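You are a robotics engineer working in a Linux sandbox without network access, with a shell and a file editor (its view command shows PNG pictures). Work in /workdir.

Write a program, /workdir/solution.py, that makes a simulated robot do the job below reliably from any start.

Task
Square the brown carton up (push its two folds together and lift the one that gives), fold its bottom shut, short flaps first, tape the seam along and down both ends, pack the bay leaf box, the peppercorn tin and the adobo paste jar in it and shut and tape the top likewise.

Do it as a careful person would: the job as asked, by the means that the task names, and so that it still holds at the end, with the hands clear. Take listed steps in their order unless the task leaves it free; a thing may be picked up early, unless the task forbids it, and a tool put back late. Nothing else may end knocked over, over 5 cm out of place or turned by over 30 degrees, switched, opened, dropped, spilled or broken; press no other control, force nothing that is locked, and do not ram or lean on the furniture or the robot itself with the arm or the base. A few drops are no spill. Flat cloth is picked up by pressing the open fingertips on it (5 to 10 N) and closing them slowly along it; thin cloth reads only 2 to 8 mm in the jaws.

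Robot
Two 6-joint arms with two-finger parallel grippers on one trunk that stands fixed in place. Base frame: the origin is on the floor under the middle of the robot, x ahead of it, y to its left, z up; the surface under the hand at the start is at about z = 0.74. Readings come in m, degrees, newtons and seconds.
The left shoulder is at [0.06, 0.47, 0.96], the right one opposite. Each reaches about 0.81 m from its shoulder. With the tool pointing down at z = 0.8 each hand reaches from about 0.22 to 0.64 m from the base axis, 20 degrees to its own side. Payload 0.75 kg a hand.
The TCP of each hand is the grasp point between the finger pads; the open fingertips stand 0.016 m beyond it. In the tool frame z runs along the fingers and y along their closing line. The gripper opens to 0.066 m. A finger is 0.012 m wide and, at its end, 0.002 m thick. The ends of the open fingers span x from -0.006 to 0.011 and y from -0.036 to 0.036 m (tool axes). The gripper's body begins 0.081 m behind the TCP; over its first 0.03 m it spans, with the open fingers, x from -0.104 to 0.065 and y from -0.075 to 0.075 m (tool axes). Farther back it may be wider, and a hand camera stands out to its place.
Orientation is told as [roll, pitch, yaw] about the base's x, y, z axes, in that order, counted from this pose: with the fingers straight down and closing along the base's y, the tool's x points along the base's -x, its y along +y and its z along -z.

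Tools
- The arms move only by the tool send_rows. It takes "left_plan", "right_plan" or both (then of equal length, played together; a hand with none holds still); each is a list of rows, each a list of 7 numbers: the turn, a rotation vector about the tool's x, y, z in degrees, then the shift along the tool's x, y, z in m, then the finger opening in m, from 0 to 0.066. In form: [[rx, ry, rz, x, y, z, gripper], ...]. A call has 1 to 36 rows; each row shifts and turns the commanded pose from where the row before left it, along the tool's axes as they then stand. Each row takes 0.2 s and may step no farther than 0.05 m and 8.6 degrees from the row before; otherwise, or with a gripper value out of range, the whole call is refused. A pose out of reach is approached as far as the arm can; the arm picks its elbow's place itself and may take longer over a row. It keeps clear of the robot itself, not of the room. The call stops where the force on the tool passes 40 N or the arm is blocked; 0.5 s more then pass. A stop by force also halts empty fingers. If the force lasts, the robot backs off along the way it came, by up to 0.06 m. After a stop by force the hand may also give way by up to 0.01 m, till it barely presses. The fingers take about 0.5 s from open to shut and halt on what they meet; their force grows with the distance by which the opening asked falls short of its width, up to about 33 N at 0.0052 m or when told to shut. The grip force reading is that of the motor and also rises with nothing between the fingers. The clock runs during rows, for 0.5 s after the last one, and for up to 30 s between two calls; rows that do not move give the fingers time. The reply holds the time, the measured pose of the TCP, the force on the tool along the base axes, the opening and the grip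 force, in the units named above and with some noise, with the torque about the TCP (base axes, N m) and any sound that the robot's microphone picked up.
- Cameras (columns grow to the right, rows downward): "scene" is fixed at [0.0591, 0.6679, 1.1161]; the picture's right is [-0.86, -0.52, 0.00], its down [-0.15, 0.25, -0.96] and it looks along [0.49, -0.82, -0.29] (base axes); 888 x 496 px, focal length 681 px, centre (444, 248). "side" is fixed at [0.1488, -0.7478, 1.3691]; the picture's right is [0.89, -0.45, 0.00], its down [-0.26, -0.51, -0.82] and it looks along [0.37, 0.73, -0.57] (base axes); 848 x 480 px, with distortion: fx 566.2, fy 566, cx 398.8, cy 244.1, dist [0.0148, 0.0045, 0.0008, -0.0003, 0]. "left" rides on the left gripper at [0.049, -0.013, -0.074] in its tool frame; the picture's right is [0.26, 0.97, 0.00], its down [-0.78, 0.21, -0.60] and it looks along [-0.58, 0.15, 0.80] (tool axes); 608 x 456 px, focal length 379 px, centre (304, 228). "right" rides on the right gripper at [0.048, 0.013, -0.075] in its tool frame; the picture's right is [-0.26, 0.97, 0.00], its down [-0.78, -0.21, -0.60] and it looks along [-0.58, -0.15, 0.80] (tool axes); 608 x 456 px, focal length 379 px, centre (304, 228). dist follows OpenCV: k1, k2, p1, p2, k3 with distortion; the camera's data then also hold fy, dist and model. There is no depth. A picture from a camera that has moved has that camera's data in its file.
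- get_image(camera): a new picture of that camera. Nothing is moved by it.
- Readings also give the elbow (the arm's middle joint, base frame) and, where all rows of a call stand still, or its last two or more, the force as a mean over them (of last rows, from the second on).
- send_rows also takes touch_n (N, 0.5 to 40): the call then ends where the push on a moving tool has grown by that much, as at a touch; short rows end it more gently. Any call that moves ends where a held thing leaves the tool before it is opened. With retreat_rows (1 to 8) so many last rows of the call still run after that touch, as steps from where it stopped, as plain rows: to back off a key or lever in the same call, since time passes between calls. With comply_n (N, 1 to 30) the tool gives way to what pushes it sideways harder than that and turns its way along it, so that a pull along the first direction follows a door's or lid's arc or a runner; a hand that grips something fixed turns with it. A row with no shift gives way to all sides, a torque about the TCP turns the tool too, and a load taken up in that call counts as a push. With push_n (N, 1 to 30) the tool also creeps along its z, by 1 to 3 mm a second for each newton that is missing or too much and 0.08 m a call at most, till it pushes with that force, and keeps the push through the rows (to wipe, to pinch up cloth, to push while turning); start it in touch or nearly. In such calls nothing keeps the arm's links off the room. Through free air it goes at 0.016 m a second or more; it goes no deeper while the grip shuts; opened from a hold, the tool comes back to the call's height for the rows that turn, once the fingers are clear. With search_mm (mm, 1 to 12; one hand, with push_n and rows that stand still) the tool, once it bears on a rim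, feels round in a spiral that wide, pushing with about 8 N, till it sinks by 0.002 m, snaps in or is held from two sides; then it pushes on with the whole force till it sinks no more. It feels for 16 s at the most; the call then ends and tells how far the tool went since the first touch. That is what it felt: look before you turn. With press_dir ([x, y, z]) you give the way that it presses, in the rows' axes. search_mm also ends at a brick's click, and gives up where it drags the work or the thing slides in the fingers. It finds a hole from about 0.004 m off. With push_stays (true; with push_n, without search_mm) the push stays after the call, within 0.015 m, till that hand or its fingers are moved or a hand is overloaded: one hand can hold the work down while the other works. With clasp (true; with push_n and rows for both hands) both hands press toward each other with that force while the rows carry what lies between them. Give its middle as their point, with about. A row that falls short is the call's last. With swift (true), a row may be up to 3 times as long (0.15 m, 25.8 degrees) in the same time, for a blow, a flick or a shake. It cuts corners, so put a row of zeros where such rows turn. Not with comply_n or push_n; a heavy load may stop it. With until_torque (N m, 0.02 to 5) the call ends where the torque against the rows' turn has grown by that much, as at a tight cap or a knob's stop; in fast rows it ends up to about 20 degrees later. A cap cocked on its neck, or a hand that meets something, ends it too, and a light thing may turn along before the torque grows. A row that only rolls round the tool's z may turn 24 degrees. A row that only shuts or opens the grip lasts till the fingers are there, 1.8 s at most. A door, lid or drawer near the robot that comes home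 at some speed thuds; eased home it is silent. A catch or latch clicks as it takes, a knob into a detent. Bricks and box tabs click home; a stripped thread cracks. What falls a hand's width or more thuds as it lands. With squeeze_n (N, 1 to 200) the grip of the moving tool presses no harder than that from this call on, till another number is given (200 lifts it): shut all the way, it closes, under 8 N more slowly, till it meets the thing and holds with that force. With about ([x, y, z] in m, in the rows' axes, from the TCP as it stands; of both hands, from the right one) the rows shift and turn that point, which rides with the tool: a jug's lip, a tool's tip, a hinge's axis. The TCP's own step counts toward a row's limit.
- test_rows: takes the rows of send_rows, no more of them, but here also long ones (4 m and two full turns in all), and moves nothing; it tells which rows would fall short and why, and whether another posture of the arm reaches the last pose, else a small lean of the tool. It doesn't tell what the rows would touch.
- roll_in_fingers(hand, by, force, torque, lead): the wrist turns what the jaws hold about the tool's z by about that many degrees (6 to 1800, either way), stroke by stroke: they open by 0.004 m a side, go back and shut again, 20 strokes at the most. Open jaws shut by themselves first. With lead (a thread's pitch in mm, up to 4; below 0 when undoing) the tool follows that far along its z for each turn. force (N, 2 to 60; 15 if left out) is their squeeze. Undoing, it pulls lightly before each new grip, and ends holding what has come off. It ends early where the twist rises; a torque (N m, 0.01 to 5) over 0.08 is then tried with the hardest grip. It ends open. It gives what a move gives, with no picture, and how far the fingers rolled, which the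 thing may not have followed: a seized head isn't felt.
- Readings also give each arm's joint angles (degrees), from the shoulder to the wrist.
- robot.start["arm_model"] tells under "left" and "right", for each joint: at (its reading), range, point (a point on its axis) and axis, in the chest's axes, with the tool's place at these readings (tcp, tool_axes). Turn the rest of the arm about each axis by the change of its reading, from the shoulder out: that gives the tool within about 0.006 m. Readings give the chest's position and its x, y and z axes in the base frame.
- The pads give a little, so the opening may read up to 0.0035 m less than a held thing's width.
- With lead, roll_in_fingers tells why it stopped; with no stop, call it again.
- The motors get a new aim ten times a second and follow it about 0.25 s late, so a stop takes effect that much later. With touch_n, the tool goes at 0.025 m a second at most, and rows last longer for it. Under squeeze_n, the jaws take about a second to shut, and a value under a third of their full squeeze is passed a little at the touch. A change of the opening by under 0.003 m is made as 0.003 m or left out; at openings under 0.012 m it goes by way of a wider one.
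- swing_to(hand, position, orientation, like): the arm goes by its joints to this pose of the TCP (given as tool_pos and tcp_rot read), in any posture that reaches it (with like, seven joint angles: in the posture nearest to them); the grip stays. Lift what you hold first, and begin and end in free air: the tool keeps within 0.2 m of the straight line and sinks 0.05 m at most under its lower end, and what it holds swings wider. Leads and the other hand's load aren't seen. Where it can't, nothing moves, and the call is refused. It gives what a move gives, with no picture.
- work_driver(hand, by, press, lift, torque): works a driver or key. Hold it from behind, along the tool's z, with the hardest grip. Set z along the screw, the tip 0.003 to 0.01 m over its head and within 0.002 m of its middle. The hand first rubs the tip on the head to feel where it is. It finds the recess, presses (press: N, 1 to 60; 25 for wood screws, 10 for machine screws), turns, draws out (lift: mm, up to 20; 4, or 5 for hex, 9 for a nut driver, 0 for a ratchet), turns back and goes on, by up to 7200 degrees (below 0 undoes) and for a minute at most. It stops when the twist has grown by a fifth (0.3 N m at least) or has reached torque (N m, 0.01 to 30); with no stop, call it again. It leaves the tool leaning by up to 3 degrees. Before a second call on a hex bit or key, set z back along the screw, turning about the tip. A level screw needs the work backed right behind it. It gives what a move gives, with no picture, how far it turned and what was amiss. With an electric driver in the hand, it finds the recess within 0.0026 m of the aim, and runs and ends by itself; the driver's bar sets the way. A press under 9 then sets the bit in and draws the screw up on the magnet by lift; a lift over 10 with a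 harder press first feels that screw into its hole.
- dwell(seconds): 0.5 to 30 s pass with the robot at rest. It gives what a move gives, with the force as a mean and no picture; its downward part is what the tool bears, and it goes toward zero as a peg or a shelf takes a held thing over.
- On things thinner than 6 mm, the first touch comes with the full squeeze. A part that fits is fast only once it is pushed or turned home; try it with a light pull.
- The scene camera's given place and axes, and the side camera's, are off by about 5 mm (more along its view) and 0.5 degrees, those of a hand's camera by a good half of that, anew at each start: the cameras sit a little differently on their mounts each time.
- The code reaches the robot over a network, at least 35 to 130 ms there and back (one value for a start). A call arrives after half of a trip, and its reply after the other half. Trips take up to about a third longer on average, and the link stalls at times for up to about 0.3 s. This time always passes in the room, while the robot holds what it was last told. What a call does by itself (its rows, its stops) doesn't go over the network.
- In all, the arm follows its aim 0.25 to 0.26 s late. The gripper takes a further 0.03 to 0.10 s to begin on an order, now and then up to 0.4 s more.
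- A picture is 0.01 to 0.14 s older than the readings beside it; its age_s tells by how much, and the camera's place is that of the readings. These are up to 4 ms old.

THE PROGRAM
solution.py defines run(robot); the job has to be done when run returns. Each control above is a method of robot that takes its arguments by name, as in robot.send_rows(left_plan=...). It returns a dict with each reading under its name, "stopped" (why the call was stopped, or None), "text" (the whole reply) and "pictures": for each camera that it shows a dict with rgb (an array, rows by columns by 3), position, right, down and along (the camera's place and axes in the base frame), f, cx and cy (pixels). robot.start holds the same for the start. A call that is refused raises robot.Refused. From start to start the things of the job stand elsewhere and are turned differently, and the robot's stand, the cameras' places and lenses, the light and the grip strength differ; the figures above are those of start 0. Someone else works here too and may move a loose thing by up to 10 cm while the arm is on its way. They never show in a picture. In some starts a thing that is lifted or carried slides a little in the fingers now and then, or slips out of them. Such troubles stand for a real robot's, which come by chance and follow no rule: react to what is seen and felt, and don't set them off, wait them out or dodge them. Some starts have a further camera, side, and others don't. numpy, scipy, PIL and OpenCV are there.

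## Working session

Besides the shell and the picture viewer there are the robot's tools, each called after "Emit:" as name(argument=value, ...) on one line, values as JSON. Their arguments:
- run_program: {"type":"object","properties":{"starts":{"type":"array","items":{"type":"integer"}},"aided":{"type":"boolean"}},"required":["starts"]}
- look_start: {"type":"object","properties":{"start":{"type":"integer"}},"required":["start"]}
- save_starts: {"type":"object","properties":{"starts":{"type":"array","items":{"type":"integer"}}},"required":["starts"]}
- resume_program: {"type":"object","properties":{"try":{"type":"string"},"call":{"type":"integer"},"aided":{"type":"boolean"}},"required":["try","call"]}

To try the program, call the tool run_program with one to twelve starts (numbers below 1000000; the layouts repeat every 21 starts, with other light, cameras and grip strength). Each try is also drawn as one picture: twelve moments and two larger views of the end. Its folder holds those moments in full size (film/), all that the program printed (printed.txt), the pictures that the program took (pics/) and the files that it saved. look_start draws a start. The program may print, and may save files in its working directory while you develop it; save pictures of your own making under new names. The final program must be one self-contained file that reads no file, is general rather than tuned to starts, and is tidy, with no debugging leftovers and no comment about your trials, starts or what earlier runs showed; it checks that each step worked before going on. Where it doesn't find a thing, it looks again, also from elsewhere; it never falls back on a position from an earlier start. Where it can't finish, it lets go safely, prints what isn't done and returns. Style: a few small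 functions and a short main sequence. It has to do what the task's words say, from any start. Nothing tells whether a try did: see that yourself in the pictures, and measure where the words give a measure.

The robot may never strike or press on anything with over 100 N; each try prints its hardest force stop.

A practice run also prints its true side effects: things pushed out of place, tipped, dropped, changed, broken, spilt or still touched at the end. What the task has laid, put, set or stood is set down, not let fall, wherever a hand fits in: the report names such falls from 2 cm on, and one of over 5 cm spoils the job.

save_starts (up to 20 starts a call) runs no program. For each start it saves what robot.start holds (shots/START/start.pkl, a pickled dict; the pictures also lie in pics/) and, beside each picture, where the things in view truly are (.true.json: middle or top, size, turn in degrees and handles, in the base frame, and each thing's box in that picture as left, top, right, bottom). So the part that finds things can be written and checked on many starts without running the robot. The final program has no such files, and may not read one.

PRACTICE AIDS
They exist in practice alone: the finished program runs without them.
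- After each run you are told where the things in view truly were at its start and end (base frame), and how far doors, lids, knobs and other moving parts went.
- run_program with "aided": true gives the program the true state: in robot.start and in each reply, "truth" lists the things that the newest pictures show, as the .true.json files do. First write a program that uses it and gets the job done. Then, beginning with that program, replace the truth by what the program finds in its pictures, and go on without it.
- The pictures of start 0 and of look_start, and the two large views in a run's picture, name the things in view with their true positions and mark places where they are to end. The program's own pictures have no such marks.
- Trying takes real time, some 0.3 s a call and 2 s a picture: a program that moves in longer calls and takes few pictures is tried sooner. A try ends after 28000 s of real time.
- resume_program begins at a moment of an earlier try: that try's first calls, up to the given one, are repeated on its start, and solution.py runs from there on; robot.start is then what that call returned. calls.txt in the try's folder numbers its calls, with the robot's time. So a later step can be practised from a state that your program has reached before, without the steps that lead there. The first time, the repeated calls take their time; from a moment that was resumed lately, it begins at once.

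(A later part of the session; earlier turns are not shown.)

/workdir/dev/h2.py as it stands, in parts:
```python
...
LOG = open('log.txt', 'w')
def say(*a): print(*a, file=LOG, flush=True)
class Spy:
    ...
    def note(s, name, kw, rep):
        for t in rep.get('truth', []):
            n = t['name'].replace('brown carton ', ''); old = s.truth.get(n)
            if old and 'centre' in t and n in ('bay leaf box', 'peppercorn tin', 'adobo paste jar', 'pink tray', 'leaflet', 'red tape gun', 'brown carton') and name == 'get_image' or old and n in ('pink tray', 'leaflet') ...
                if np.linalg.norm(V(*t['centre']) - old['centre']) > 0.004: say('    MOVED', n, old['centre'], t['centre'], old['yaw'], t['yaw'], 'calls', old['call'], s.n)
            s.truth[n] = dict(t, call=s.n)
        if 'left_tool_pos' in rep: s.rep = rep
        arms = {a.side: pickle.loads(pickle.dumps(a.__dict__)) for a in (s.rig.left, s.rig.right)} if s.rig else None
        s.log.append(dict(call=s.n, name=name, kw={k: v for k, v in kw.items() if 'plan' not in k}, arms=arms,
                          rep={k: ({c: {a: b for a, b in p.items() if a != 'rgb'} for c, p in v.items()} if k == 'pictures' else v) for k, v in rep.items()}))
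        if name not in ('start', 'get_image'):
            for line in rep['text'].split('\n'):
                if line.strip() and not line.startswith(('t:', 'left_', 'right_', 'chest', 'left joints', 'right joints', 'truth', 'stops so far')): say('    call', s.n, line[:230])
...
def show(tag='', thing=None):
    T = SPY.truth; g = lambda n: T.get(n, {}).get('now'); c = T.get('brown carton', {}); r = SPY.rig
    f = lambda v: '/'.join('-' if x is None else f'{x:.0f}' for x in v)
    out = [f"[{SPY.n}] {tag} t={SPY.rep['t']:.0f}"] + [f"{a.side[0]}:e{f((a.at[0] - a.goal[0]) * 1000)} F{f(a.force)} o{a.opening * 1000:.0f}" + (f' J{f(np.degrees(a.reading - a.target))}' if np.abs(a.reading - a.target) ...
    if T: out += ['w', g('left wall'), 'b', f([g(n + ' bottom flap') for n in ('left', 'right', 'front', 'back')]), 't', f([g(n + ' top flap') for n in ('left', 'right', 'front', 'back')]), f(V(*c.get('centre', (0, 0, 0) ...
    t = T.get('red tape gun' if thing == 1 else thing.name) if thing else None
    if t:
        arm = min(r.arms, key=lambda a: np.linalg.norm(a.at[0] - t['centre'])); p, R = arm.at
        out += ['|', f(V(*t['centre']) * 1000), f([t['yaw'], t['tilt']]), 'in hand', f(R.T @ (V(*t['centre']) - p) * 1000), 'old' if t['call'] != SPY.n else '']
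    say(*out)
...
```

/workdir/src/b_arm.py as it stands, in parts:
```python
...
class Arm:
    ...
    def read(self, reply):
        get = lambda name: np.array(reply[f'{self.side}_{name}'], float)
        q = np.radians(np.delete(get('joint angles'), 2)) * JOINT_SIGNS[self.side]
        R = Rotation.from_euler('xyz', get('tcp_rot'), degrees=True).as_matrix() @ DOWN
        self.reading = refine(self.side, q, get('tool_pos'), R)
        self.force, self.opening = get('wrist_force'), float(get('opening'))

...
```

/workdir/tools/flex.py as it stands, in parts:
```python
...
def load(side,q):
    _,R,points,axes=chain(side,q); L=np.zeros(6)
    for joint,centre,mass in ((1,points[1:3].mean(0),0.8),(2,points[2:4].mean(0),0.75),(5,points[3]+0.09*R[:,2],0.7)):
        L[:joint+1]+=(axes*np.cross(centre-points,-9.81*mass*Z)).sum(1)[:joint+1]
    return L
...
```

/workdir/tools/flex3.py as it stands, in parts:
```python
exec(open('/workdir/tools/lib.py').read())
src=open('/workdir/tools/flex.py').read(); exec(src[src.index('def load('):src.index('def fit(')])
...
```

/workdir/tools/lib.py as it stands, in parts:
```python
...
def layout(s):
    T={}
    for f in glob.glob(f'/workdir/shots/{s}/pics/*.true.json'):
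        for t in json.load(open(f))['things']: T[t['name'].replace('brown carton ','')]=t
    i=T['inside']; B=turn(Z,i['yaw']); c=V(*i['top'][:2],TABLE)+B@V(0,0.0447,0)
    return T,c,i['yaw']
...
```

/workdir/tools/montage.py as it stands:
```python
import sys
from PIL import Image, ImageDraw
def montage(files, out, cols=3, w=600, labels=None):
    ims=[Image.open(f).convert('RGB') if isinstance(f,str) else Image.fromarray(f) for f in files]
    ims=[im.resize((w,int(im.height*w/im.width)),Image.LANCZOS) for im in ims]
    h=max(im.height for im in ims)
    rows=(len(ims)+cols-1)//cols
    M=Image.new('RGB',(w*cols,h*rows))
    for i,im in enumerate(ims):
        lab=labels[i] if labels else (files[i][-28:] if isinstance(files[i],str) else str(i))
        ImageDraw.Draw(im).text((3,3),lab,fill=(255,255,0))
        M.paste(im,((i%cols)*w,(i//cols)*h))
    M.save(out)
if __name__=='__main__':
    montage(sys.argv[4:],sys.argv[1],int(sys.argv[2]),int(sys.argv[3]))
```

```bash
cd /workdir; sed -i "s/def say(\*a): print(\*a, file=LOG, flush=True)/def say(*a, **k): print(*a, **k, file=LOG, flush=True)/" dev/h2.py; ./lg 065 230
```

```text
runs/065_start10
    misfits [ 2.3  5.7 10.4  2.6  1.2  2.3  3.3  1.9  3.8  3.3] {'left': array([ 0.028, -0.008,  0.01 , -0.045,  0.031,  0.009,  0.001, -0.   , -0.   , -0.001,  0.002,  0.   ]), 'right': array([-0.008, -0.005,  0.008,  0.042, -0.0
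    front 0.290 back 0.649 (0.570)
      saw tape gun [ 0.461 -0.46 ] -9.0 err [5 2] -0.0  share 0.72 views 2
      found tray 0.31
      saw tray [0.559 0.279] -168.8 err [-6  4] 1.2  share 0.95 views 2
      saw bay leaf box [0.574 0.2  ] -166.4 err [-5  4] -0.4  share 0.52 views 2
      saw peppercorn tin [0.56  0.279] -180.0 err [-5  4]   share 1.00 views 2
      saw adobo paste jar [0.544 0.357] -180.0 err [-6  4]   share 0.98 views 2
CHECKPOINT survey 48
    site [ 0.4  -0.11] -95 cost 0.0 {}
    site [ 0.41 -0.18] -98 cost 0.0 {}
    site [ 0.406 -0.185] -98 cost 0.0 {}
    site [ 0.41 -0.18] -98 cost 0.0 {}
    site [ 0.457 -0.651] -5 cost 5.7 {3: 1.3}
    site [ 0.461 -0.565] -9 cost 1.3 {}
      saw tape gun [ 0.462 -0.46 ] -8.7 err [6 2] 0.3  share 0.73 views 2
      saw tape gun [ 0.46  -0.458] -9.1 err [4 4] -0.1  share 0.78 views 1
[58] shut t=112 l:e-1/0/-1 F5/-1/1 o66 r:e-1/1/-1 F3/0/9 o22 w 2.0 b 0/-0/0/0 t 0/-0/0/0 423/-38/742 -91/0 | 457/-461/769 -10/0 in hand -46/13/-1 
[68] laid t=128 l:e-2/0/-1 F3/-0/0 o66 r:e2/1/0 F1/-3/12 o22 w 2.0 b 0/-0/0/0 t 0/-0/0/0 423/-38/742 -91/0 | 455/-654/769 -6/0 in hand -44/13/1 
CHECKPOINT plan 70
      saw flat carton [ 0.425 -0.113] -89.7 err [3 0] 1.3  share 0.81 views 2
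[77] pressed t=144 l:e-2/1/-0 F2/0/0 o66 r:e0/1/4 F2/2/34 o66 w 2.0 b 0/-0/0/0 t 0/-0/0/0 423/-38/742 -91/0
[78] slid t=147 l:e-2/1/-0 F1/-1/1 o66 r:e-1/8/4 F9/12/15 o65 w 2.0 b 0/-0/0/0 t 0/-0/0/0 394/-100/742 -93/0
      saw flat carton [ 0.389 -0.177] -92.3 err [0 0] 0.7  share 0.77 views 2
[88] pressed t=160 l:e-2/1/-0 F2/-0/0 o66 r:e2/1/3 F-4/-4/28 o66 w 2.0 b 0/-0/0/0 t 0/-0/0/0 393/-101/742 -93/0
[89] slid t=162 l:e-2/1/-0 F0/0/0 o66 r:e-2/8/3 F1/6/28 o66 w 2.0 b 0/-0/0/0 t 0/-0/0/0 393/-101/742 -93/0
      saw flat carton [ 0.389 -0.177] -92.2 err [0 0] 0.8  share 0.79 views 2
[101] in t=178 l:e-4/-4/2 F-6/21/5 r:e1/4/-2 F-4/-13/1 o66 w 2.0 b 0/-0/0/0 t 0/-0/0/0 392/-97/742 -92/0
[102] arc t=182 l:e-5/-5/2 F-1/9/6 r:e-0/-0/-1 F-2/-8/-6 o66 w 30.0 b 0/-0/0/0 t 0/-0/0/0 390/-99/743 -92/0
[103] arc t=186 l:e-1/-1/3 F5/-2/-3 r:e2/2/5 F-6/-7/11 o66 w 85.3 b 0/-0/0/0 t 0/-0/0/0 393/-95/745 -92/2
[104] press t=187 l:e-1/-1/3 F6/-2/-4 r:e2/2/6 F-1/-4/28 o65 w 85.5 b 0/-0/0/0 t 0/-0/0/0 393/-95/745 -92/2
[107] over t=200 l:e-1/1/0 F6/-3/-3 r:e8/-1/14 F-9/-11/21 o66 w 135.0 b 0/-0/0/0 t 0/-0/0/0 399/-94/742 -93/0
[109] free t=206 l:e-2/2/1 F5/-2/-2 r:e-0/-0/-1 F0/-0/-6 o66 w 90.9 b 0/-0/0/0 t 0/-0/0/0 391/-99/742 -93/0
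      saw carton [ 0.39  -0.095] -91.9 err [-2  2] 0.4  skew 1.4 flaps [ 0. -1. -0.  2.] shares [0.8] w 90.9
CHECKPOINT square 113
[116] beside t=219 l:e-0/-0/0 F-5/4/4 r:e1/0/-1 F-6/-1/5 o54 w 90.9 b 0/-0/0/0 t 0/-0/0/0 391/-99/742 -93/0
[118] clasp t=222 l:e-0/-0/-0 F-4/13/4 r:e3/1/-2 F-6/-10/4 o54 w 90.9 b 0/-0/0/0 t 0/-0/0/0 392/-99/742 -92/0
[119] turned t=228 l:e0/3/-1 F-8/18/2 r:e1/4/-1 F-8/-7/3 o54 w 85.9 b 0/-0/0/0 t 0/-0/0/0 327/-169/904 -97/90
[120] down t=230 l:e2/1/9 F-5/18/7 r:e3/2/2 F-9/-9/10 o54 w 87.7 b 0/-0/0/0 t 0/-0/-0/0 329/-174/866 -97/90
[123] free t=234 l:e-2/1/-3 F11/-8/-5 r:e1/2/-1 F3/-0/-6 o54 w 87.9 b 0/-0/0/0 t 0/-0/-0/1 329/-174/866 -96/90
      saw carton [ 0.408 -0.184] -95.7 err [3 2] 0.7  skew 1.8 flaps [ 3.  2. -1.  3.] shares [0.82] w 87.9
CHECKPOINT upend 127
[132] ready t=247 l:e0/0/3 F-8/8/1 r:e0/1/0 F9/4/1 o30 w 87.9 b 0/-0/0/0 t 0/-0/-0/1 329/-174/866 -96/90
[133] short t=251 l:e4/4/-2 F-8/14/3 r:e1/1/-0 F-8/-10/-0 o30 w 88.3 b 26/32/0/0 t 0/-0/1/-0 327/-177/866 -96/90
[134] short t=255 l:e-0/-0/-1 F-7/9/6 r:e-0/4/1 F3/1/8 o30 w 88.3 b 86/78/0/0 t 0/-0/1/-0 327/-177/866 -96/90
[136] left off t=259 l:e-0/2/2 F11/-7/-2 r:e-0/4/-0 F2/2/7 o30 w 88.4 b 42/79/0/0 t 0/-0/1/-0 327/-178/866 -96/90
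[138] deep t=268 l:e-1/3/3 F5/-4/-2 r:e-2/1/-4 F0/2/4 o30 w 88.3 b 42/114/0/0 t 0/-0/1/-0 326/-181/866 -97/90
[140] back t=271 l:e-1/3/4 F6/-3/-3 r:e2/-1/0 F-0/0/-5 o30 w 87.9 b 42/67/0/0 t 0/-0/1/-0 326/-181/866 -97/90
[143] deep t=285 l:e-2/3/6 F3/-3/-1 r:e-0/1/-3 F2/1/5 o30 w 88.0 b 119/67/0/0 t 0/-0/1/1 328/-181/866 -97/90
[145] back t=289 l:e-2/3/6 F2/-2/-1 r:e-2/3/-1 F-11/-11/-5 o30 w 87.9 b 70/66/0/0 t 0/-0/1/1 329/-179/866 -97/90
      saw carton [ 0.409 -0.192] -96.1 err [ 4 -1] 0.6  skew 3.0 flaps [66. 66. -2.  4.] shares [0.77, 0.73] w 87.9
[154] open t=301 l:e1/1/-0 F3/-14/-4 r:e0/2/2 F9/6/-1 o66 w 87.9 b 70/66/0/0 t 0/-0/1/1 329/-179/866 -97/90
[155] wedge t=302 l:e1/1/-0 F2/-13/-4 r:e-1/1/2 F-1/0/1 o66 w 87.7 b 70/67/0/0 t 0/-0/1/1 328/-180/866 -97/90
[156] wedge t=303 l:e1/1/0 F2/-12/-4 r:e-1/1/2 F4/1/11 o63 w 87.7 b 73/71/0/0 t 0/-0/1/1 328/-180/866 -97/90
[157] wedge t=304 l:e1/1/0 F1/-12/-4 r:e-1/1/-1 F-0/-1/13 o59 w 87.7 b 78/76/0/0 t 0/-0/1/1 328/-180/866 -97/90
[158] wedge t=304 l:e1/1/1 F2/-12/-4 r:e-1/1/-5 F4/3/13 o56 w 87.8 b 85/82/0/0 t 0/-0/1/1 329/-180/866 -97/90
[159] wedge t=305 l:e2/1/1 F2/-12/-4 r:e-2/1/-13 F3/4/9 o54 w 87.8 b 94/91/0/-0 t 0/-0/1/0 327/-180/866 -97/90
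[160] wedge t=306 l:e2/1/1 F2/-12/-4 r:e-2/1/-10 F5/3/12 o54 w 87.7 b 95/92/0/-0 t 0/-0/1/0 327/-180/866 -97/90
[161] wedge t=307 l:e2/1/1 F2/-11/-4 r:e-1/1/-7 F8/5/15 o55 w 87.6 b 96/93/0/0 t 0/-0/1/1 328/-180/866 -97/90
[162] wedge t=308 l:e2/1/1 F3/-13/-4 r:e-0/1/-4 F7/5/16 o55 w 87.6 b 96/94/0/1 t 0/-0/1/1 328/-180/866 -97/90
[163] wedge t=308 l:e2/1/2 F3/-12/-3 r:e-0/1/-0 F6/3/18 o55 w 87.6 b 96/94/0/1 t 0/-0/1/2 329/-180/866 -97/90
[164] wedge t=309 l:e2/1/2 F2/-13/-3 r:e1/1/3 F7/5/20 o55 w 87.5 b 97/95/0/2 t 0/-0/1/2 330/-180/866 -97/90
[165] follow [[0, 0, 0], [-1, -1, 0]] t=310 l:e-3/-1/0 F-3/12/1 r:e2/1/3 F6/4/19 o55 w 87.5 b 97/95/1/2 t 0/-0/1/3 331/-180/867 -97/90
[166] follow [[0, 0, 0], [-3, -2, 0]] t=311 l:e-0/-0/-0 F-5/13/2 r:e2/1/3 F6/4/17 o55 w 87.4 b 97/95/6/2 t 0/-0/1/3 331/-179/867 -97/90
[167] follow [[3, -7, 0], [-6, -4, 0]] t=312 l:e2/3/-2 F-9/13/2 r:e3/1/3 F10/6/18 o55 w 87.4 b 97/95/12/2 t 0/-0/1/3 332/-179/867 -97/90
[168] follow [[2, -5, 0], [-8, -5, 0]] t=313 l:e5/2/-2 F-9/5/3 r:e4/1/2 F15/8/18 o55 w 87.4 b 97/95/20/3 t 0/-0/1/3 333/-179/868 -97/90
[169] follow [[0, -2, 1], [-8, -5, 0]] t=314 l:e6/1/-2 F-8/9/3 r:e4/1/2 F14/8/19 o55 w 87.4 b 97/96/20/3 t 0/-0/1/3 333/-179/868 -97/90
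[170] follow [[-2, 1, 1], [-8, -5, 0]] t=315 l:e6/2/-2 F-6/6/3 r:e3/1/2 F12/8/19 o55 w 87.4 b 97/96/21/3 t 0/-0/1/3 332/-179/868 -97/90
[171] follow [[-2, 1, 1], [-8, -5, 0]] t=316 l:e1/0/-1 F-8/13/4 r:e3/1/2 F13/7/18 o55 w 87.4 b 97/96/21/3 t 0/-0/1/2 332/-179/868 -97/90
[172] follow [[0, -1, 2], [-8, -5, 0]] t=317 l:e-7/-2/-3 F-9/13/4 r:e3/1/2 F12/7/17 o55 w 87.4 b 97/96/21/3 t 0/-0/1/2 332/-179/868 -97/90
[173] follow [[1, -3, 2], [-8, -5, 0]] t=317 l:e-5/-2/-3 F-10/12/2 r:e3/1/2 F10/7/17 o55 w 87.4 b 97/96/23/3 t 0/-0/1/2 332/-179/868 -97/90
[174] follow [[0, 0, 2], [-8, -5, 0]] t=318 l:e-4/-2/-2 F-9/14/3 r:e3/1/2 F11/8/19 o55 w 87.4 b 97/96/24/3 t 0/-0/1/2 332/-179/868 -97/90
[175] follow [[0, 2, 3], [-8, -5, 0]] t=319 l:e-5/-3/-1 F-10/15/3 r:e3/0/2 F11/7/17 o55 w 87.5 b 97/96/31/3 t 0/-0/1/2 332/-179/868 -97/90
[176] follow [[-1, 4, 3], [-8, -5, 0]] t=320 l:e-5/-3/-1 F-10/12/4 r:e3/0/2 F10/6/18 o55 w 87.5 b 97/96/31/3 t 0/-0/1/2 332/-179/868 -97/90
[177] follow [[-1, 5, 3], [-8, -5, 0]] t=321 l:e-5/-2/-1 F-10/12/2 r:e3/0/2 F11/6/17 o55 w 87.5 b 97/96/31/3 t 0/-0/1/2 332/-179/868 -97/90
[178] follow [[1, 3, 3], [-8, -5, 0]] t=322 l:e-7/-3/0 F-10/14/3 r:e3/0/2 F10/7/18 o55 w 87.5 b 97/96/37/3 t 0/-0/1/2 332/-179/868 -97/90
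[179] follow [[1, 5, 3], [-8, -5, 0]] t=323 l:e-6/-3/-1 F-9/8/2 r:e3/0/2 F10/6/16 o55 w 87.5 b 97/96/39/3 t 0/-0/1/2 332/-179/867 -97/90
[180] follow [[0, 6, 3], [-8, -5, 0]] t=324 l:e-5/-3/-1 F-7/-3/4 r:e3/0/2 F10/7/18 o55 w 87.5 b 97/96/39/3 t 0/-0/1/2 332/-179/868 -97/90
[181] follow [[3, 3, 3], [-8, -5, 0]] t=325 l:e-7/-2/1 F-10/9/3 r:e3/0/2 F9/6/17 o55 w 87.5 b 97/96/45/3 t 0/-0/1/2 332/-179/868 -97/90
[182] follow [[3, 2, 3], [-8, -5, 0]] t=326 l:e-6/-3/1 F-10/4/4 r:e3/0/2 F8/6/17 o55 w 87.5 b 97/96/47/3 t 0/-0/1/2 332/-179/868 -97/90
[183] follow [[3, 5, 3], [-8, -5, 0]] t=326 l:e-4/-2/-0 F-10/12/3 r:e3/0/2 F10/6/17 o55 w 87.5 b 97/96/49/3 t 0/-0/1/2 332/-179/867 -97/90
[184] follow [[5, 1, 2], [-8, -5, 0]] t=328 l:e-3/-0/1 F-9/12/3 r:e3/1/2 F9/5/18 o55 w 87.5 b 97/96/58/3 t 0/-0/1/2 332/-179/867 -97/90
[185] follow [[5, -2, 2], [-8, -5, 0]] t=328 l:e6/3/-2 F-9/12/4 r:e3/1/2 F7/4/16 o55 w 87.5 b 97/95/72/2 t 0/-0/1/3 332/-179/866 -97/90
[186] follow [[5, -7, 2], [-8, -5, 0]] t=329 l:e31/16/-1 F-4/12/4 r:e1/1/2 F4/2/17 o55 w 87.6 b 97/95/70/2 t 0/-0/1/2 331/-179/866 -97/90
[187] follow [[3, -8, 1], [-8, -5, 0]] t=330 l:e31/16/-1 F-4/15/5 r:e1/0/2 F8/5/19 o55 w 87.6 b 97/95/71/2 t 0/-0/1/2 330/-179/866 -97/90
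[188] follow [[2, -9, 1], [-7, -5, 0]] t=331 l:e29/15/-4 F0/11/5 r:e-0/1/2 F5/4/20 o55 w 87.7 b 97/95/79/2 t 0/-0/2/1 329/-179/866 -97/90
[189] follow [[1, -9, 1], [-6, -4, 0]] t=332 l:e29/15/-4 F1/12/4 r:e-1/1/2 F4/4/18 o55 w 87.7 b 97/95/79/2 t 0/-0/2/0 328/-179/866 -97/90
[190] follow [[0, -9, 1], [-5, -3, 0]] t=333 l:e29/15/-4 F1/14/4 r:e-1/1/3 F-2/0/19 o55 w 87.8 b 97/95/79/2 t 0/-0/3/0 328/-179/866 -97/90
[193] out t=342 l:e0/2/2 F2/-6/-3 r:e-2/0/2 F-13/-9/-7 o30 w 89.4 b 74/67/8/-0 t 0/-0/2/-1 324/-186/866 -97/90
      saw carton [ 0.403 -0.193] -96.0 err [3 2] 0.7  skew 1.8 flaps [66. 66.  6.  2.] shares [0.64, 0.78] w 89.4
```

```bash
cd /workdir; ls -l --time-style=full-iso runs/065_start10/ runs/065_start10/pics | awk '{print $7, $9}' | grep -v json | head -70; tail -5 runs/065_start10/calls.txt | cut -c1-200
```

```text
 
 
00:00:00.000000000 calls.txt
21:30:42.435702587 ck_plan.pkl
21:36:43.407613844 ck_square.pkl
21:28:23.767980964 ck_survey.pkl
21:39:01.362199477 ck_upend.pkl
21:48:11.230964437 film
00:00:00.000000000 film.png
21:47:20.890962314 log.pkl
21:47:20.862962312 log.txt
21:47:20.456678257 pics
21:47:20.894962314 printed.txt
21:22:33.267815197 solution.py
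 
 
 
00:00:00.000000000 000_left.png
00:00:00.000000000 000_right.png
00:00:00.000000000 000_scene.png
00:00:00.000000000 000_side.png
00:00:00.000000000 004_right.png
00:00:00.000000000 006_right.png
00:00:00.000000000 009_right.png
00:00:00.000000000 011_right.png
00:00:00.000000000 014_right.png
00:00:00.000000000 016_right.png
00:00:00.000000000 020_left.png
00:00:00.000000000 023_left.png
00:00:00.000000000 025_left.png
00:00:00.000000000 028_left.png
00:00:00.000000000 030_left.png
00:00:00.000000000 035_right.png
00:00:00.000000000 037_right.png
00:00:00.000000000 039_right.png
00:00:00.000000000 042_left.png
00:00:00.000000000 045_left.png
00:00:00.000000000 048_left.png
00:00:00.000000000 051_left.png
00:00:00.000000000 054_left.png
00:00:00.000000000 056_left.png
00:00:00.000000000 058_left.png
00:00:00.000000000 061_left.png
00:00:00.000000000 064_right.png
00:00:00.000000000 067_right.png
00:00:00.000000000 069_right.png
00:00:00.000000000 091_right.png
00:00:00.000000000 093_right.png
00:00:00.000000000 102_right.png
00:00:00.000000000 104_right.png
00:00:00.000000000 114_right.png
00:00:00.000000000 117_right.png
00:00:00.000000000 137_left.png
00:00:00.000000000 138_right.png
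00:00:00.000000000 153_left.png
00:00:00.000000000 154_right.png
00:00:00.000000000 179_left.png
00:00:00.000000000 180_right.png
00:00:00.000000000 230_left.png
00:00:00.000000000 231_right.png
192 338.7 s send_rows
193 342.0 s send_rows
194 346.6 s send_rows
195 346.7 s get_image
196 346.7 s get_image
```

```bash
cd /workdir; for d in $(ls -d runs/* | tail -32); do s=$(stat -c %Y $d/solution.py 2>/dev/null); e=$(stat -c %Y $d/printed.txt 2>/dev/null); f=$(stat -c %Y $d/film 2>/dev/null); echo $d $(date -d @$s +%H:%M:%S) $(date -d @$e +%H:%M:%S) run $((e-s)) film $((f-e)) "|" $(tail -1 $d/calls.txt) $(grep -c . $d/calls.txt); done; nproc; uptime
```

```text
runs/035_start10 13:49:38 13:49:38 run 0 film 210 | 180 302.8 s send_rows 180
runs/036_start10 14:14:03 14:14:03 run 0 film 219 | 187 309.4 s send_rows 187
runs/037_start10 14:18:11 14:18:11 run 0 film 256 | 189 310.1 s send_rows 189
runs/038_start10 14:26:19 14:26:19 run 0 film 278 | 210 332.7 s send_rows 210
runs/039_start10 14:32:11 14:32:11 run 0 film 264 | 223 346.3 s send_rows 223
runs/040_start10 14:37:41 14:37:42 run 1 film 259 | 221 352.1 s send_rows 221
runs/041_start10 14:43:10 14:43:10 run 0 film 257 | 223 350.5 s send_rows 223
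runs/042_start10 14:54:04 14:54:05 run 1 film 343 | 240 376.8 s send_rows 240
runs/043_start10 15:03:43 15:03:43 run 0 film 376 | 271 400.8 s send_rows 271
runs/044_start10 15:14:05 15:14:05 run 0 film 277 | 279 407.0 s get_image 279
runs/045_start10 15:20:11 15:22:21 run 130 film 113 | 259 395.7 s send_rows 259
runs/046_start10 15:25:10 15:25:10 run 0 film 374 | 296 429.8 s get_image 296
runs/047_start10 15:33:34 15:37:27 run 233 film 83 | 294 433.1 s send_rows 294
runs/048_start10 15:40:34 15:40:34 run 0 film 201 | 311 450.2 s get_image 311
runs/049_start10 16:20:42 16:30:47 run 605 film 63 | 83 167.3 s send_rows 83
runs/050_start10 16:33:24 16:42:48 run 564 film 78 | 87 182.5 s send_rows 87
runs/051_start10 16:45:50 16:45:51 run 1 film 282 | 65 134.4 s send_rows 65
runs/052_start10 16:51:32 16:51:33 run 1 film 328 | 80 158.1 s send_rows 80
runs/053_start10 16:58:00 16:58:01 run 1 film 411 | 127 196.1 s send_rows 127
runs/054_start10 17:06:02 17:06:02 run 0 film 770 | 130 272.7 s send_rows 130
runs/055_start10 17:20:28 17:20:28 run 0 film 930 | 166 295.2 s send_rows 166
runs/056_start10 17:37:13 17:37:14 run 1 film 1158 | 214 388.1 s send_rows 214
runs/057_start10 18:00:17 18:00:18 run 1 film 652 | 233 413.4 s send_rows 233
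runs/058_start10 18:12:26 18:12:26 run 0 film 980 | 283 491.3 s send_rows 283
runs/059_start10 18:30:01 18:30:02 run 1 film 691 | 286 489.5 s send_rows 286
runs/060_start10 18:48:29 18:48:29 run 0 film 970 | 136 267.5 s send_rows 136
runs/060_start29 18:48:29 18:48:30 run 1 film 1037 | 138 281.9 s send_rows 138
runs/061_start10 19:12:53 19:12:53 run 0 film 199 | 221 388.6 s get_image 221
runs/062_start10 19:18:09 19:18:09 run 0 film 631 | 307 514.9 s send_rows 307
runs/063_start10 20:04:15 20:04:16 run 1 film 921 | 327 567.4 s send_rows 327
runs/064_start10 20:35:23 20:35:23 run 0 film 1623 | 472 790.6 s send_rows 472
runs/065_start10 21:22:33 21:47:20 run 1487 film 51 | 196 346.7 s get_image 196
2
 21:49:47 up 12:16,  0 users,  load average: 0.02, 0.02, 0.02
```

```bash
cd /workdir; cat > /tmp/a.py <<'E'
exec(open('/workdir/tools/lib.py').read())
log=pickle.load(open('runs/065_start10/log.pkl','rb'))
for e in log:
    if 183<=e['call']<=194:
        T={t['name'].replace('brown carton ',''):t for t in e['rep'].get('truth',[])}
        print(e['call'],e['name'],e['rep'].get('t'),e['rep'].get('left_tool_pos'),[T.get(n+' bottom flap',{}).get('now') for n in('left','right','front','back')],e['rep'].get('heard'))
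E
python3 /tmp/a.py; ls runs/065_start10/film; ./last 2 2 600
```

```text
183 send_rows 326.4 [0.3483, -0.1888, 0.9754] [97.1, 95.6, 48.7, 2.8] None
184 send_rows 327.5 [0.3553, -0.1876, 0.9703] [97.1, 95.6, 58.0, 2.8] None
185 send_rows 328.5 [0.3693, -0.1846, 0.9596] [97.0, 95.3, 72.3, 2.4] None
186 send_rows 329.2 [0.3958, -0.1723, 0.9611] [96.9, 95.1, 70.3, 2.1] None
187 send_rows 330.2 [0.3958, -0.1727, 0.9607] [97.0, 95.1, 70.7, 2.0] None
188 send_rows 331.3 [0.3976, -0.1738, 0.9502] [97.1, 95.0, 79.0, 1.9] None
189 send_rows 332.1 [0.3974, -0.1739, 0.9498] [97.1, 95.0, 79.2, 1.8] None
190 send_rows 332.9 [0.3971, -0.174, 0.9497] [97.1, 95.0, 79.4, 1.7] None
191 dwell 335.5 [0.3969, -0.174, 0.9496] [97.1, 95.0, 79.4, 1.7] None
192 send_rows 338.7 [0.3186, -0.1694, 1.0091] [96.9, 94.7, 5.6, 1.7] None
193 send_rows 342.0 [0.2721, -0.1743, 1.0665] [73.5, 66.7, 7.8, -0.4] None
194 send_rows 346.6 [0.2988, 0.0012, 1.1851] [73.5, 66.7, 7.8, -0.4] None
00_0s.png
01_23s.png
02_58s.png
03_77s.png
04_94s.png
05_111s.png
06_141s.png
07_167s.png
08_200s.png
09_240s.png
10_300s.png
11_347s.png
```

View /workdir/view/a.png

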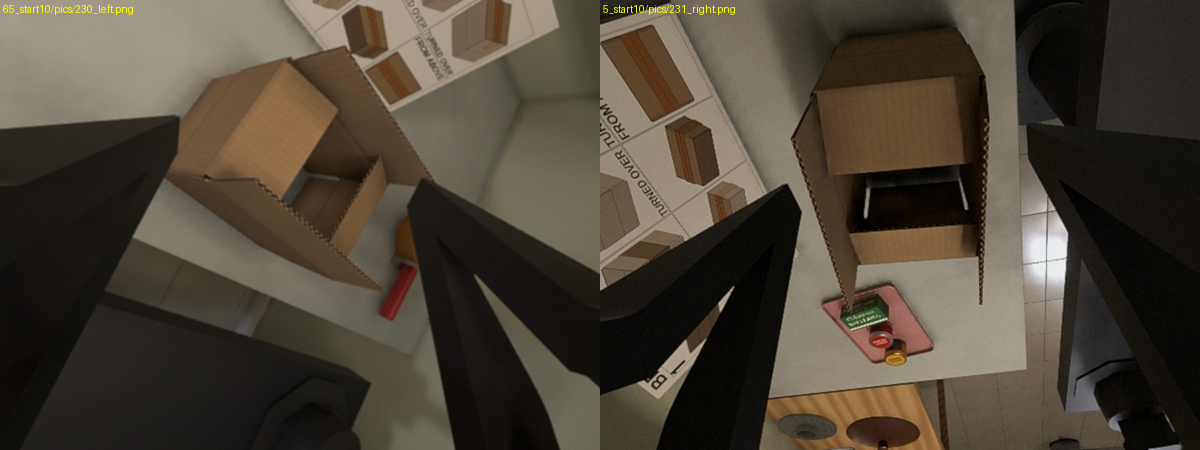

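Emit:
run_program(starts=[21,22,23,24,25,26,27,29,32,35,37,39], aided=true)

```text
start 21: the program ran to its end; ended at 87 s after 46 calls; force stops 0; side effects: none; picture: runs/066_start21/film.png
truly, at the start (base frame, m): brown carton middle [0.483, -0.139, 0.742], turned -95.0 degrees; bay leaf box middle [0.592, 0.153, 0.762], turned -111.0 degrees; brown carton inside top [0.438, -0.135, 0.818], turned -95.0 degrees; peppercorn tin middle [0.519, 0.186, 0.764], turned -115.0 degrees; adobo paste jar middle [0.446, 0.219, 0.764], turned -115.0 degrees; brown carton front bottom flap middle [0.394, -0.132, 0.742], turned to 0.0 degrees (shut 90.0, open 0.0); brown carton back bottom flap middle [0.381, -0.281, 0.751], turned to 0.0 degrees (shut 90.0, open 0.0); brown carton left bottom flap middle [0.401, -0.097, 0.748], turned to 0.0 degrees (shut 90.0, open 0.0); brown carton back wall middle [0.47, -0.288, 0.751], turned to 178.0 degrees (shut 90.0, open 0.0); brown carton right bottom flap middle [0.382, -0.316, 0.744], turned to -0.0 degrees (shut 90.0, open 0.0); brown carton left wall middle [0.486, -0.104, 0.748], turned to 2.0 degrees (shut 90.0, open 0.0); brown carton right wall middle [0.467, -0.324, 0.744], turned to 2.0 degrees (shut 90.0, open 0.0); brown carton front top flap middle [0.571, -0.147, 0.742], turned to 0.0 degrees (shut 90.0, open 0.0); brown carton left top flap middle [0.571, -0.111, 0.748], turned to 0.0 degrees (shut 90.0, open 0.0); brown carton back top flap middle [0.558, -0.296, 0.751], turned to 0.0 degrees (shut 90.0, open 0.0); brown carton right top flap middle [0.552, -0.331, 0.744], turned to -0.0 degrees (shut 90.0, open 0.0)
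truly, at the end (base frame, m): brown carton middle [0.483, -0.139, 0.742], turned -95.0 degrees; bay leaf box middle [0.592, 0.153, 0.762], turned -111.0 degrees; brown carton inside top [0.438, -0.135, 0.818], turned -95.0 degrees; peppercorn tin middle [0.519, 0.186, 0.764], turned -115.0 degrees; adobo paste jar middle [0.446, 0.219, 0.764], turned -115.0 degrees; red tape gun middle [0.518, -0.537, 0.769], turned 25.0 degrees; brown carton right wall middle [0.467, -0.324, 0.744], turned to 2.0 degrees (shut 90.0, open 0.0); brown carton right top flap middle [0.552, -0.331, 0.744], turned to -0.0 degrees (shut 90.0, open 0.0); brown carton back wall middle [0.47, -0.288, 0.751], turned to 178.0 degrees (shut 90.0, open 0.0); brown carton back top flap middle [0.558, -0.296, 0.751], turned to 0.0 degrees (shut 90.0, open 0.0); brown carton right bottom flap middle [0.382, -0.316, 0.744], turned to -0.0 degrees (shut 90.0, open 0.0); brown carton back bottom flap middle [0.381, -0.281, 0.751], turned to 0.0 degrees (shut 90.0, open 0.0); brown carton front top flap middle [0.571, -0.147, 0.742], turned to 0.0 degrees (shut 90.0, open 0.0)
truly, parts that move: brown carton front bottom flap turns from 90 (shut) to 0 (open) degrees: 0 at the start, 0 to 0 on the way, 0 at the end; brown carton back bottom flap turns from 90 (shut) to 0 (open) degrees: 0 at the start, 0 to 0 on the way, 0 at the end; brown carton left bottom flap turns from 90 (shut) to 0 (open) degrees: 0 at the start, 0 to 0 on the way, 0 at the end; brown carton back wall turns from 90 (shut) to 0 (open) degrees: 178 at the start, 178 to 178 on the way, 178 at the end; brown carton right bottom flap turns from 90 (shut) to 0 (open) degrees: -0 at the start, -0 to -0 on the way, -0 at the end; brown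 carton left wall turns from 90 (shut) to 0 (open) degrees: 2 at the start, 2 to 2 on the way, 2 at the end; brown carton right wall turns from 90 (shut) to 0 (open) degrees: 2 at the start, 2 to 2 on the way, 2 at the end; brown carton front top flap turns from 90 (shut) to 0 (open) degrees: 0 at the start, 0 to 0 on the way, 0 at the end

start 22: the program ran to its end; ended at 108 s after 46 calls; force stops 0; side effects: none; picture: runs/066_start22/film.png
truly, at the start (base frame, m): brown carton middle [0.482, -0.207, 0.742], turned -95.0 degrees; bay leaf box middle [0.541, 0.039, 0.762], turned -163.0 degrees; brown carton inside top [0.438, -0.203, 0.818], turned -95.0 degrees; peppercorn tin middle [0.523, 0.117, 0.764], turned -167.0 degrees; adobo paste jar middle [0.506, 0.196, 0.764], turned -167.0 degrees; brown carton back bottom flap middle [0.38, -0.348, 0.751], turned to 0.0 degrees (shut 90.0, open 0.0); brown carton back wall middle [0.469, -0.356, 0.751], turned to 178.0 degrees (shut 90.0, open 0.0); brown carton right bottom flap middle [0.381, -0.383, 0.744], turned to -0.0 degrees (shut 90.0, open 0.0); brown carton front bottom flap middle [0.394, -0.199, 0.742], turned to 0.0 degrees (shut 90.0, open 0.0); brown carton right wall middle [0.465, -0.391, 0.744], turned to 2.0 degrees (shut 90.0, open 0.0); pink tray middle [0.523, 0.117, 0.747], turned -167.0 degrees; brown carton left bottom flap middle [0.401, -0.164, 0.748], turned to 0.0 degrees (shut 90.0, open 0.0); brown carton left wall middle [0.485, -0.172, 0.748], turned to 2.0 degrees (shut 90.0, open 0.0); brown carton back top flap middle [0.557, -0.364, 0.751], turned to 0.0 degrees (shut 90.0, open 0.0); brown carton right top flap middle [0.55, -0.398, 0.744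], turned to -0.0 degrees (shut 90.0, open 0.0); brown carton front top flap middle [0.571, -0.215, 0.742], turned to 0.0 degrees (shut 90.0, open 0.0)
truly, at the end (base frame, m): brown carton middle [0.482, -0.207, 0.742], turned -95.0 degrees; bay leaf box middle [0.541, 0.039, 0.762], turned -163.0 degrees; brown carton inside top [0.438, -0.203, 0.818], turned -95.0 degrees; peppercorn tin middle [0.523, 0.117, 0.764], turned -167.0 degrees; adobo paste jar middle [0.506, 0.196, 0.764], turned -167.0 degrees; red tape gun middle [0.48, -0.641, 0.769], turned 1.0 degrees; brown carton right wall middle [0.465, -0.391, 0.744], turned to 2.0 degrees (shut 90.0, open 0.0); brown carton right top flap middle [0.55, -0.398, 0.744], turned to -0.0 degrees (shut 90.0, open 0.0); brown carton back wall middle [0.469, -0.356, 0.751], turned to 178.0 degrees (shut 90.0, open 0.0); brown carton right bottom flap middle [0.381, -0.383, 0.744], turned to -0.0 degrees (shut 90.0, open 0.0); brown carton back top flap middle [0.557, -0.364, 0.751], turned to 0.0 degrees (shut 90.0, open 0.0); brown carton back bottom flap middle [0.38, -0.348, 0.751], turned to 0.0 degrees (shut 90.0, open 0.0); leaflet middle [0.738, -0.278, 0.873], turned -105.0 degrees
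truly, parts that move: brown carton back bottom flap turns from 90 (shut) to 0 (open) degrees: 0 at the start, 0 to 0 on the way, 0 at the end; brown carton back wall turns from 90 (shut) to 0 (open) degrees: 178 at the start, 178 to 178 on the way, 178 at the end; brown carton right bottom flap turns from 90 (shut) to 0 (open) degrees: -0 at the start, -0 to -0 on the way, -0 at the end; brown carton front bottom flap turns from 90 (shut) to 0 (open) degrees: 0 at the start, 0 to 0 on the way, 0 at the end; brown carton right wall turns from 90 (shut) to 0 (open) degrees: 2 at the start, 2 to 2 on the way, 2 at the end; brown carton left bottom flap turns from 90 (shut) to 0 (open) degrees: 0 at the start, 0 to 0 on the way, 0 at the end; brown carton left wall turns from 90 (shut) to 0 (open) degrees: 2 at the start, 2 to 2 on the way, 2 at the end; brown carton back top flap turns from 90 (shut) to 0 (open) degrees: 0 at the start, 0 to 0 on the way, 0 at the end

start 23: the program ran to its end; ended at 82 s after 46 calls; force stops 0; side effects: none; picture: runs/066_start23/film.png
truly, at the start (base frame, m): brown carton middle [0.492, -0.137, 0.742], turned -90.0 degrees; bay leaf box middle [0.56, 0.325, 0.762], turned -39.0 degrees; brown carton inside top [0.447, -0.137, 0.818], turned -90.0 degrees; peppercorn tin middle [0.505, 0.267, 0.764], turned -43.0 degrees; adobo paste jar middle [0.45, 0.209, 0.764], turned -43.0 degrees; brown carton left bottom flap middle [0.407, -0.102, 0.748], turned to 0.0 degrees (shut 90.0, open 0.0); brown carton front bottom flap middle [0.403, -0.137, 0.742], turned to 0.0 degrees (shut 90.0, open 0.0); brown carton left wall middle [0.492, -0.102, 0.748], turned to 2.0 degrees (shut 90.0, open 0.0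); brown carton back bottom flap middle [0.403, -0.287, 0.751], turned to 0.0 degrees (shut 90.0, open 0.0); brown carton back wall middle [0.492, -0.287, 0.751], turned to 178.0 degrees (shut 90.0, open 0.0); brown carton right bottom flap middle [0.407, -0.322, 0.744], turned to -0.0 degrees (shut 90.0, open 0.0); brown carton left top flap middle [0.577, -0.102, 0.748], turned to 0.0 degrees (shut 90.0, open 0.0); brown carton right wall middle [0.491, -0.322, 0.744], turned to 2.0 degrees (shut 90.0, open 0.0); brown carton front top flap middle [0.581, -0.137, 0.742], turned to 0.0 degrees (shut 90.0, open 0.0); pink tray middle [0.505, 0.267, 0.747], turned -43.0 degrees; brown carton back top flap middle [0.58, -0.287, 0.751], turned to 0.0 degrees (shut 90.0, open 0.0)
truly, at the end (base frame, m): brown carton middle [0.492, -0.137, 0.742], turned -90.0 degrees; bay leaf box middle [0.56, 0.325, 0.762], turned -39.0 degrees; brown carton inside top [0.447, -0.137, 0.818], turned -90.0 degrees; peppercorn tin middle [0.505, 0.267, 0.764], turned -43.0 degrees; adobo paste jar middle [0.45, 0.209, 0.764], turned -43.0 degrees; red tape gun middle [0.506, -0.495, 0.769], turned 0.0 degrees; brown carton right wall middle [0.491, -0.322, 0.744], turned to 2.0 degrees (shut 90.0, open 0.0); brown carton back wall middle [0.492, -0.287, 0.751], turned to 178.0 degrees (shut 90.0, open 0.0); brown carton right bottom flap middle [0.407, -0.322, 0.744], turned to -0.0 degrees (shut 90.0, open 0.0); brown carton right top flap middle [0.576, -0.322, 0.744], turned to -0.0 degrees (shut 90.0, open 0.0); brown carton back bottom flap middle [0.403, -0.287, 0.751], turned to 0.0 degrees (shut 90.0, open 0.0); brown carton back top flap middle [0.58, -0.287, 0.751], turned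 to 0.0 degrees (shut 90.0, open 0.0); pink tray middle [0.505, 0.267, 0.747], turned -43.0 degrees; brown carton front bottom flap middle [0.403, -0.137, 0.742], turned to 0.0 degrees (shut 90.0, open 0.0); brown carton front top flap middle [0.581, -0.137, 0.742], turned to 0.0 degrees (shut 90.0, open 0.0); brown carton left wall middle [0.492, -0.102, 0.748], turned to 2.0 degrees (shut 90.0, open 0.0)
truly, parts that move: brown carton left bottom flap turns from 90 (shut) to 0 (open) degrees: 0 at the start, 0 to 0 on the way, 0 at the end; brown carton front bottom flap turns from 90 (shut) to 0 (open) degrees: 0 at the start, 0 to 0 on the way, 0 at the end; brown carton left wall turns from 90 (shut) to 0 (open) degrees: 2 at the start, 2 to 2 on the way, 2 at the end; brown carton back bottom flap turns from 90 (shut) to 0 (open) degrees: 0 at the start, 0 to 0 on the way, 0 at the end; brown carton back wall turns from 90 (shut) to 0 (open) degrees: 178 at the start, 178 to 178 on the way, 178 at the end; brown carton right bottom flap turns from 90 (shut) to 0 (open) degrees: -0 at the start, -0 to -0 on the way, -0 at the end; brown carton left top flap turns from 90 (shut) to 0 (open) degrees: 0 at the start, 0 to 0 on the way, 0 at the end; brown carton right wall turns from 90 (shut) to 0 (open) degrees: 2 at the start, 2 to 2 on the way, 2 at the end

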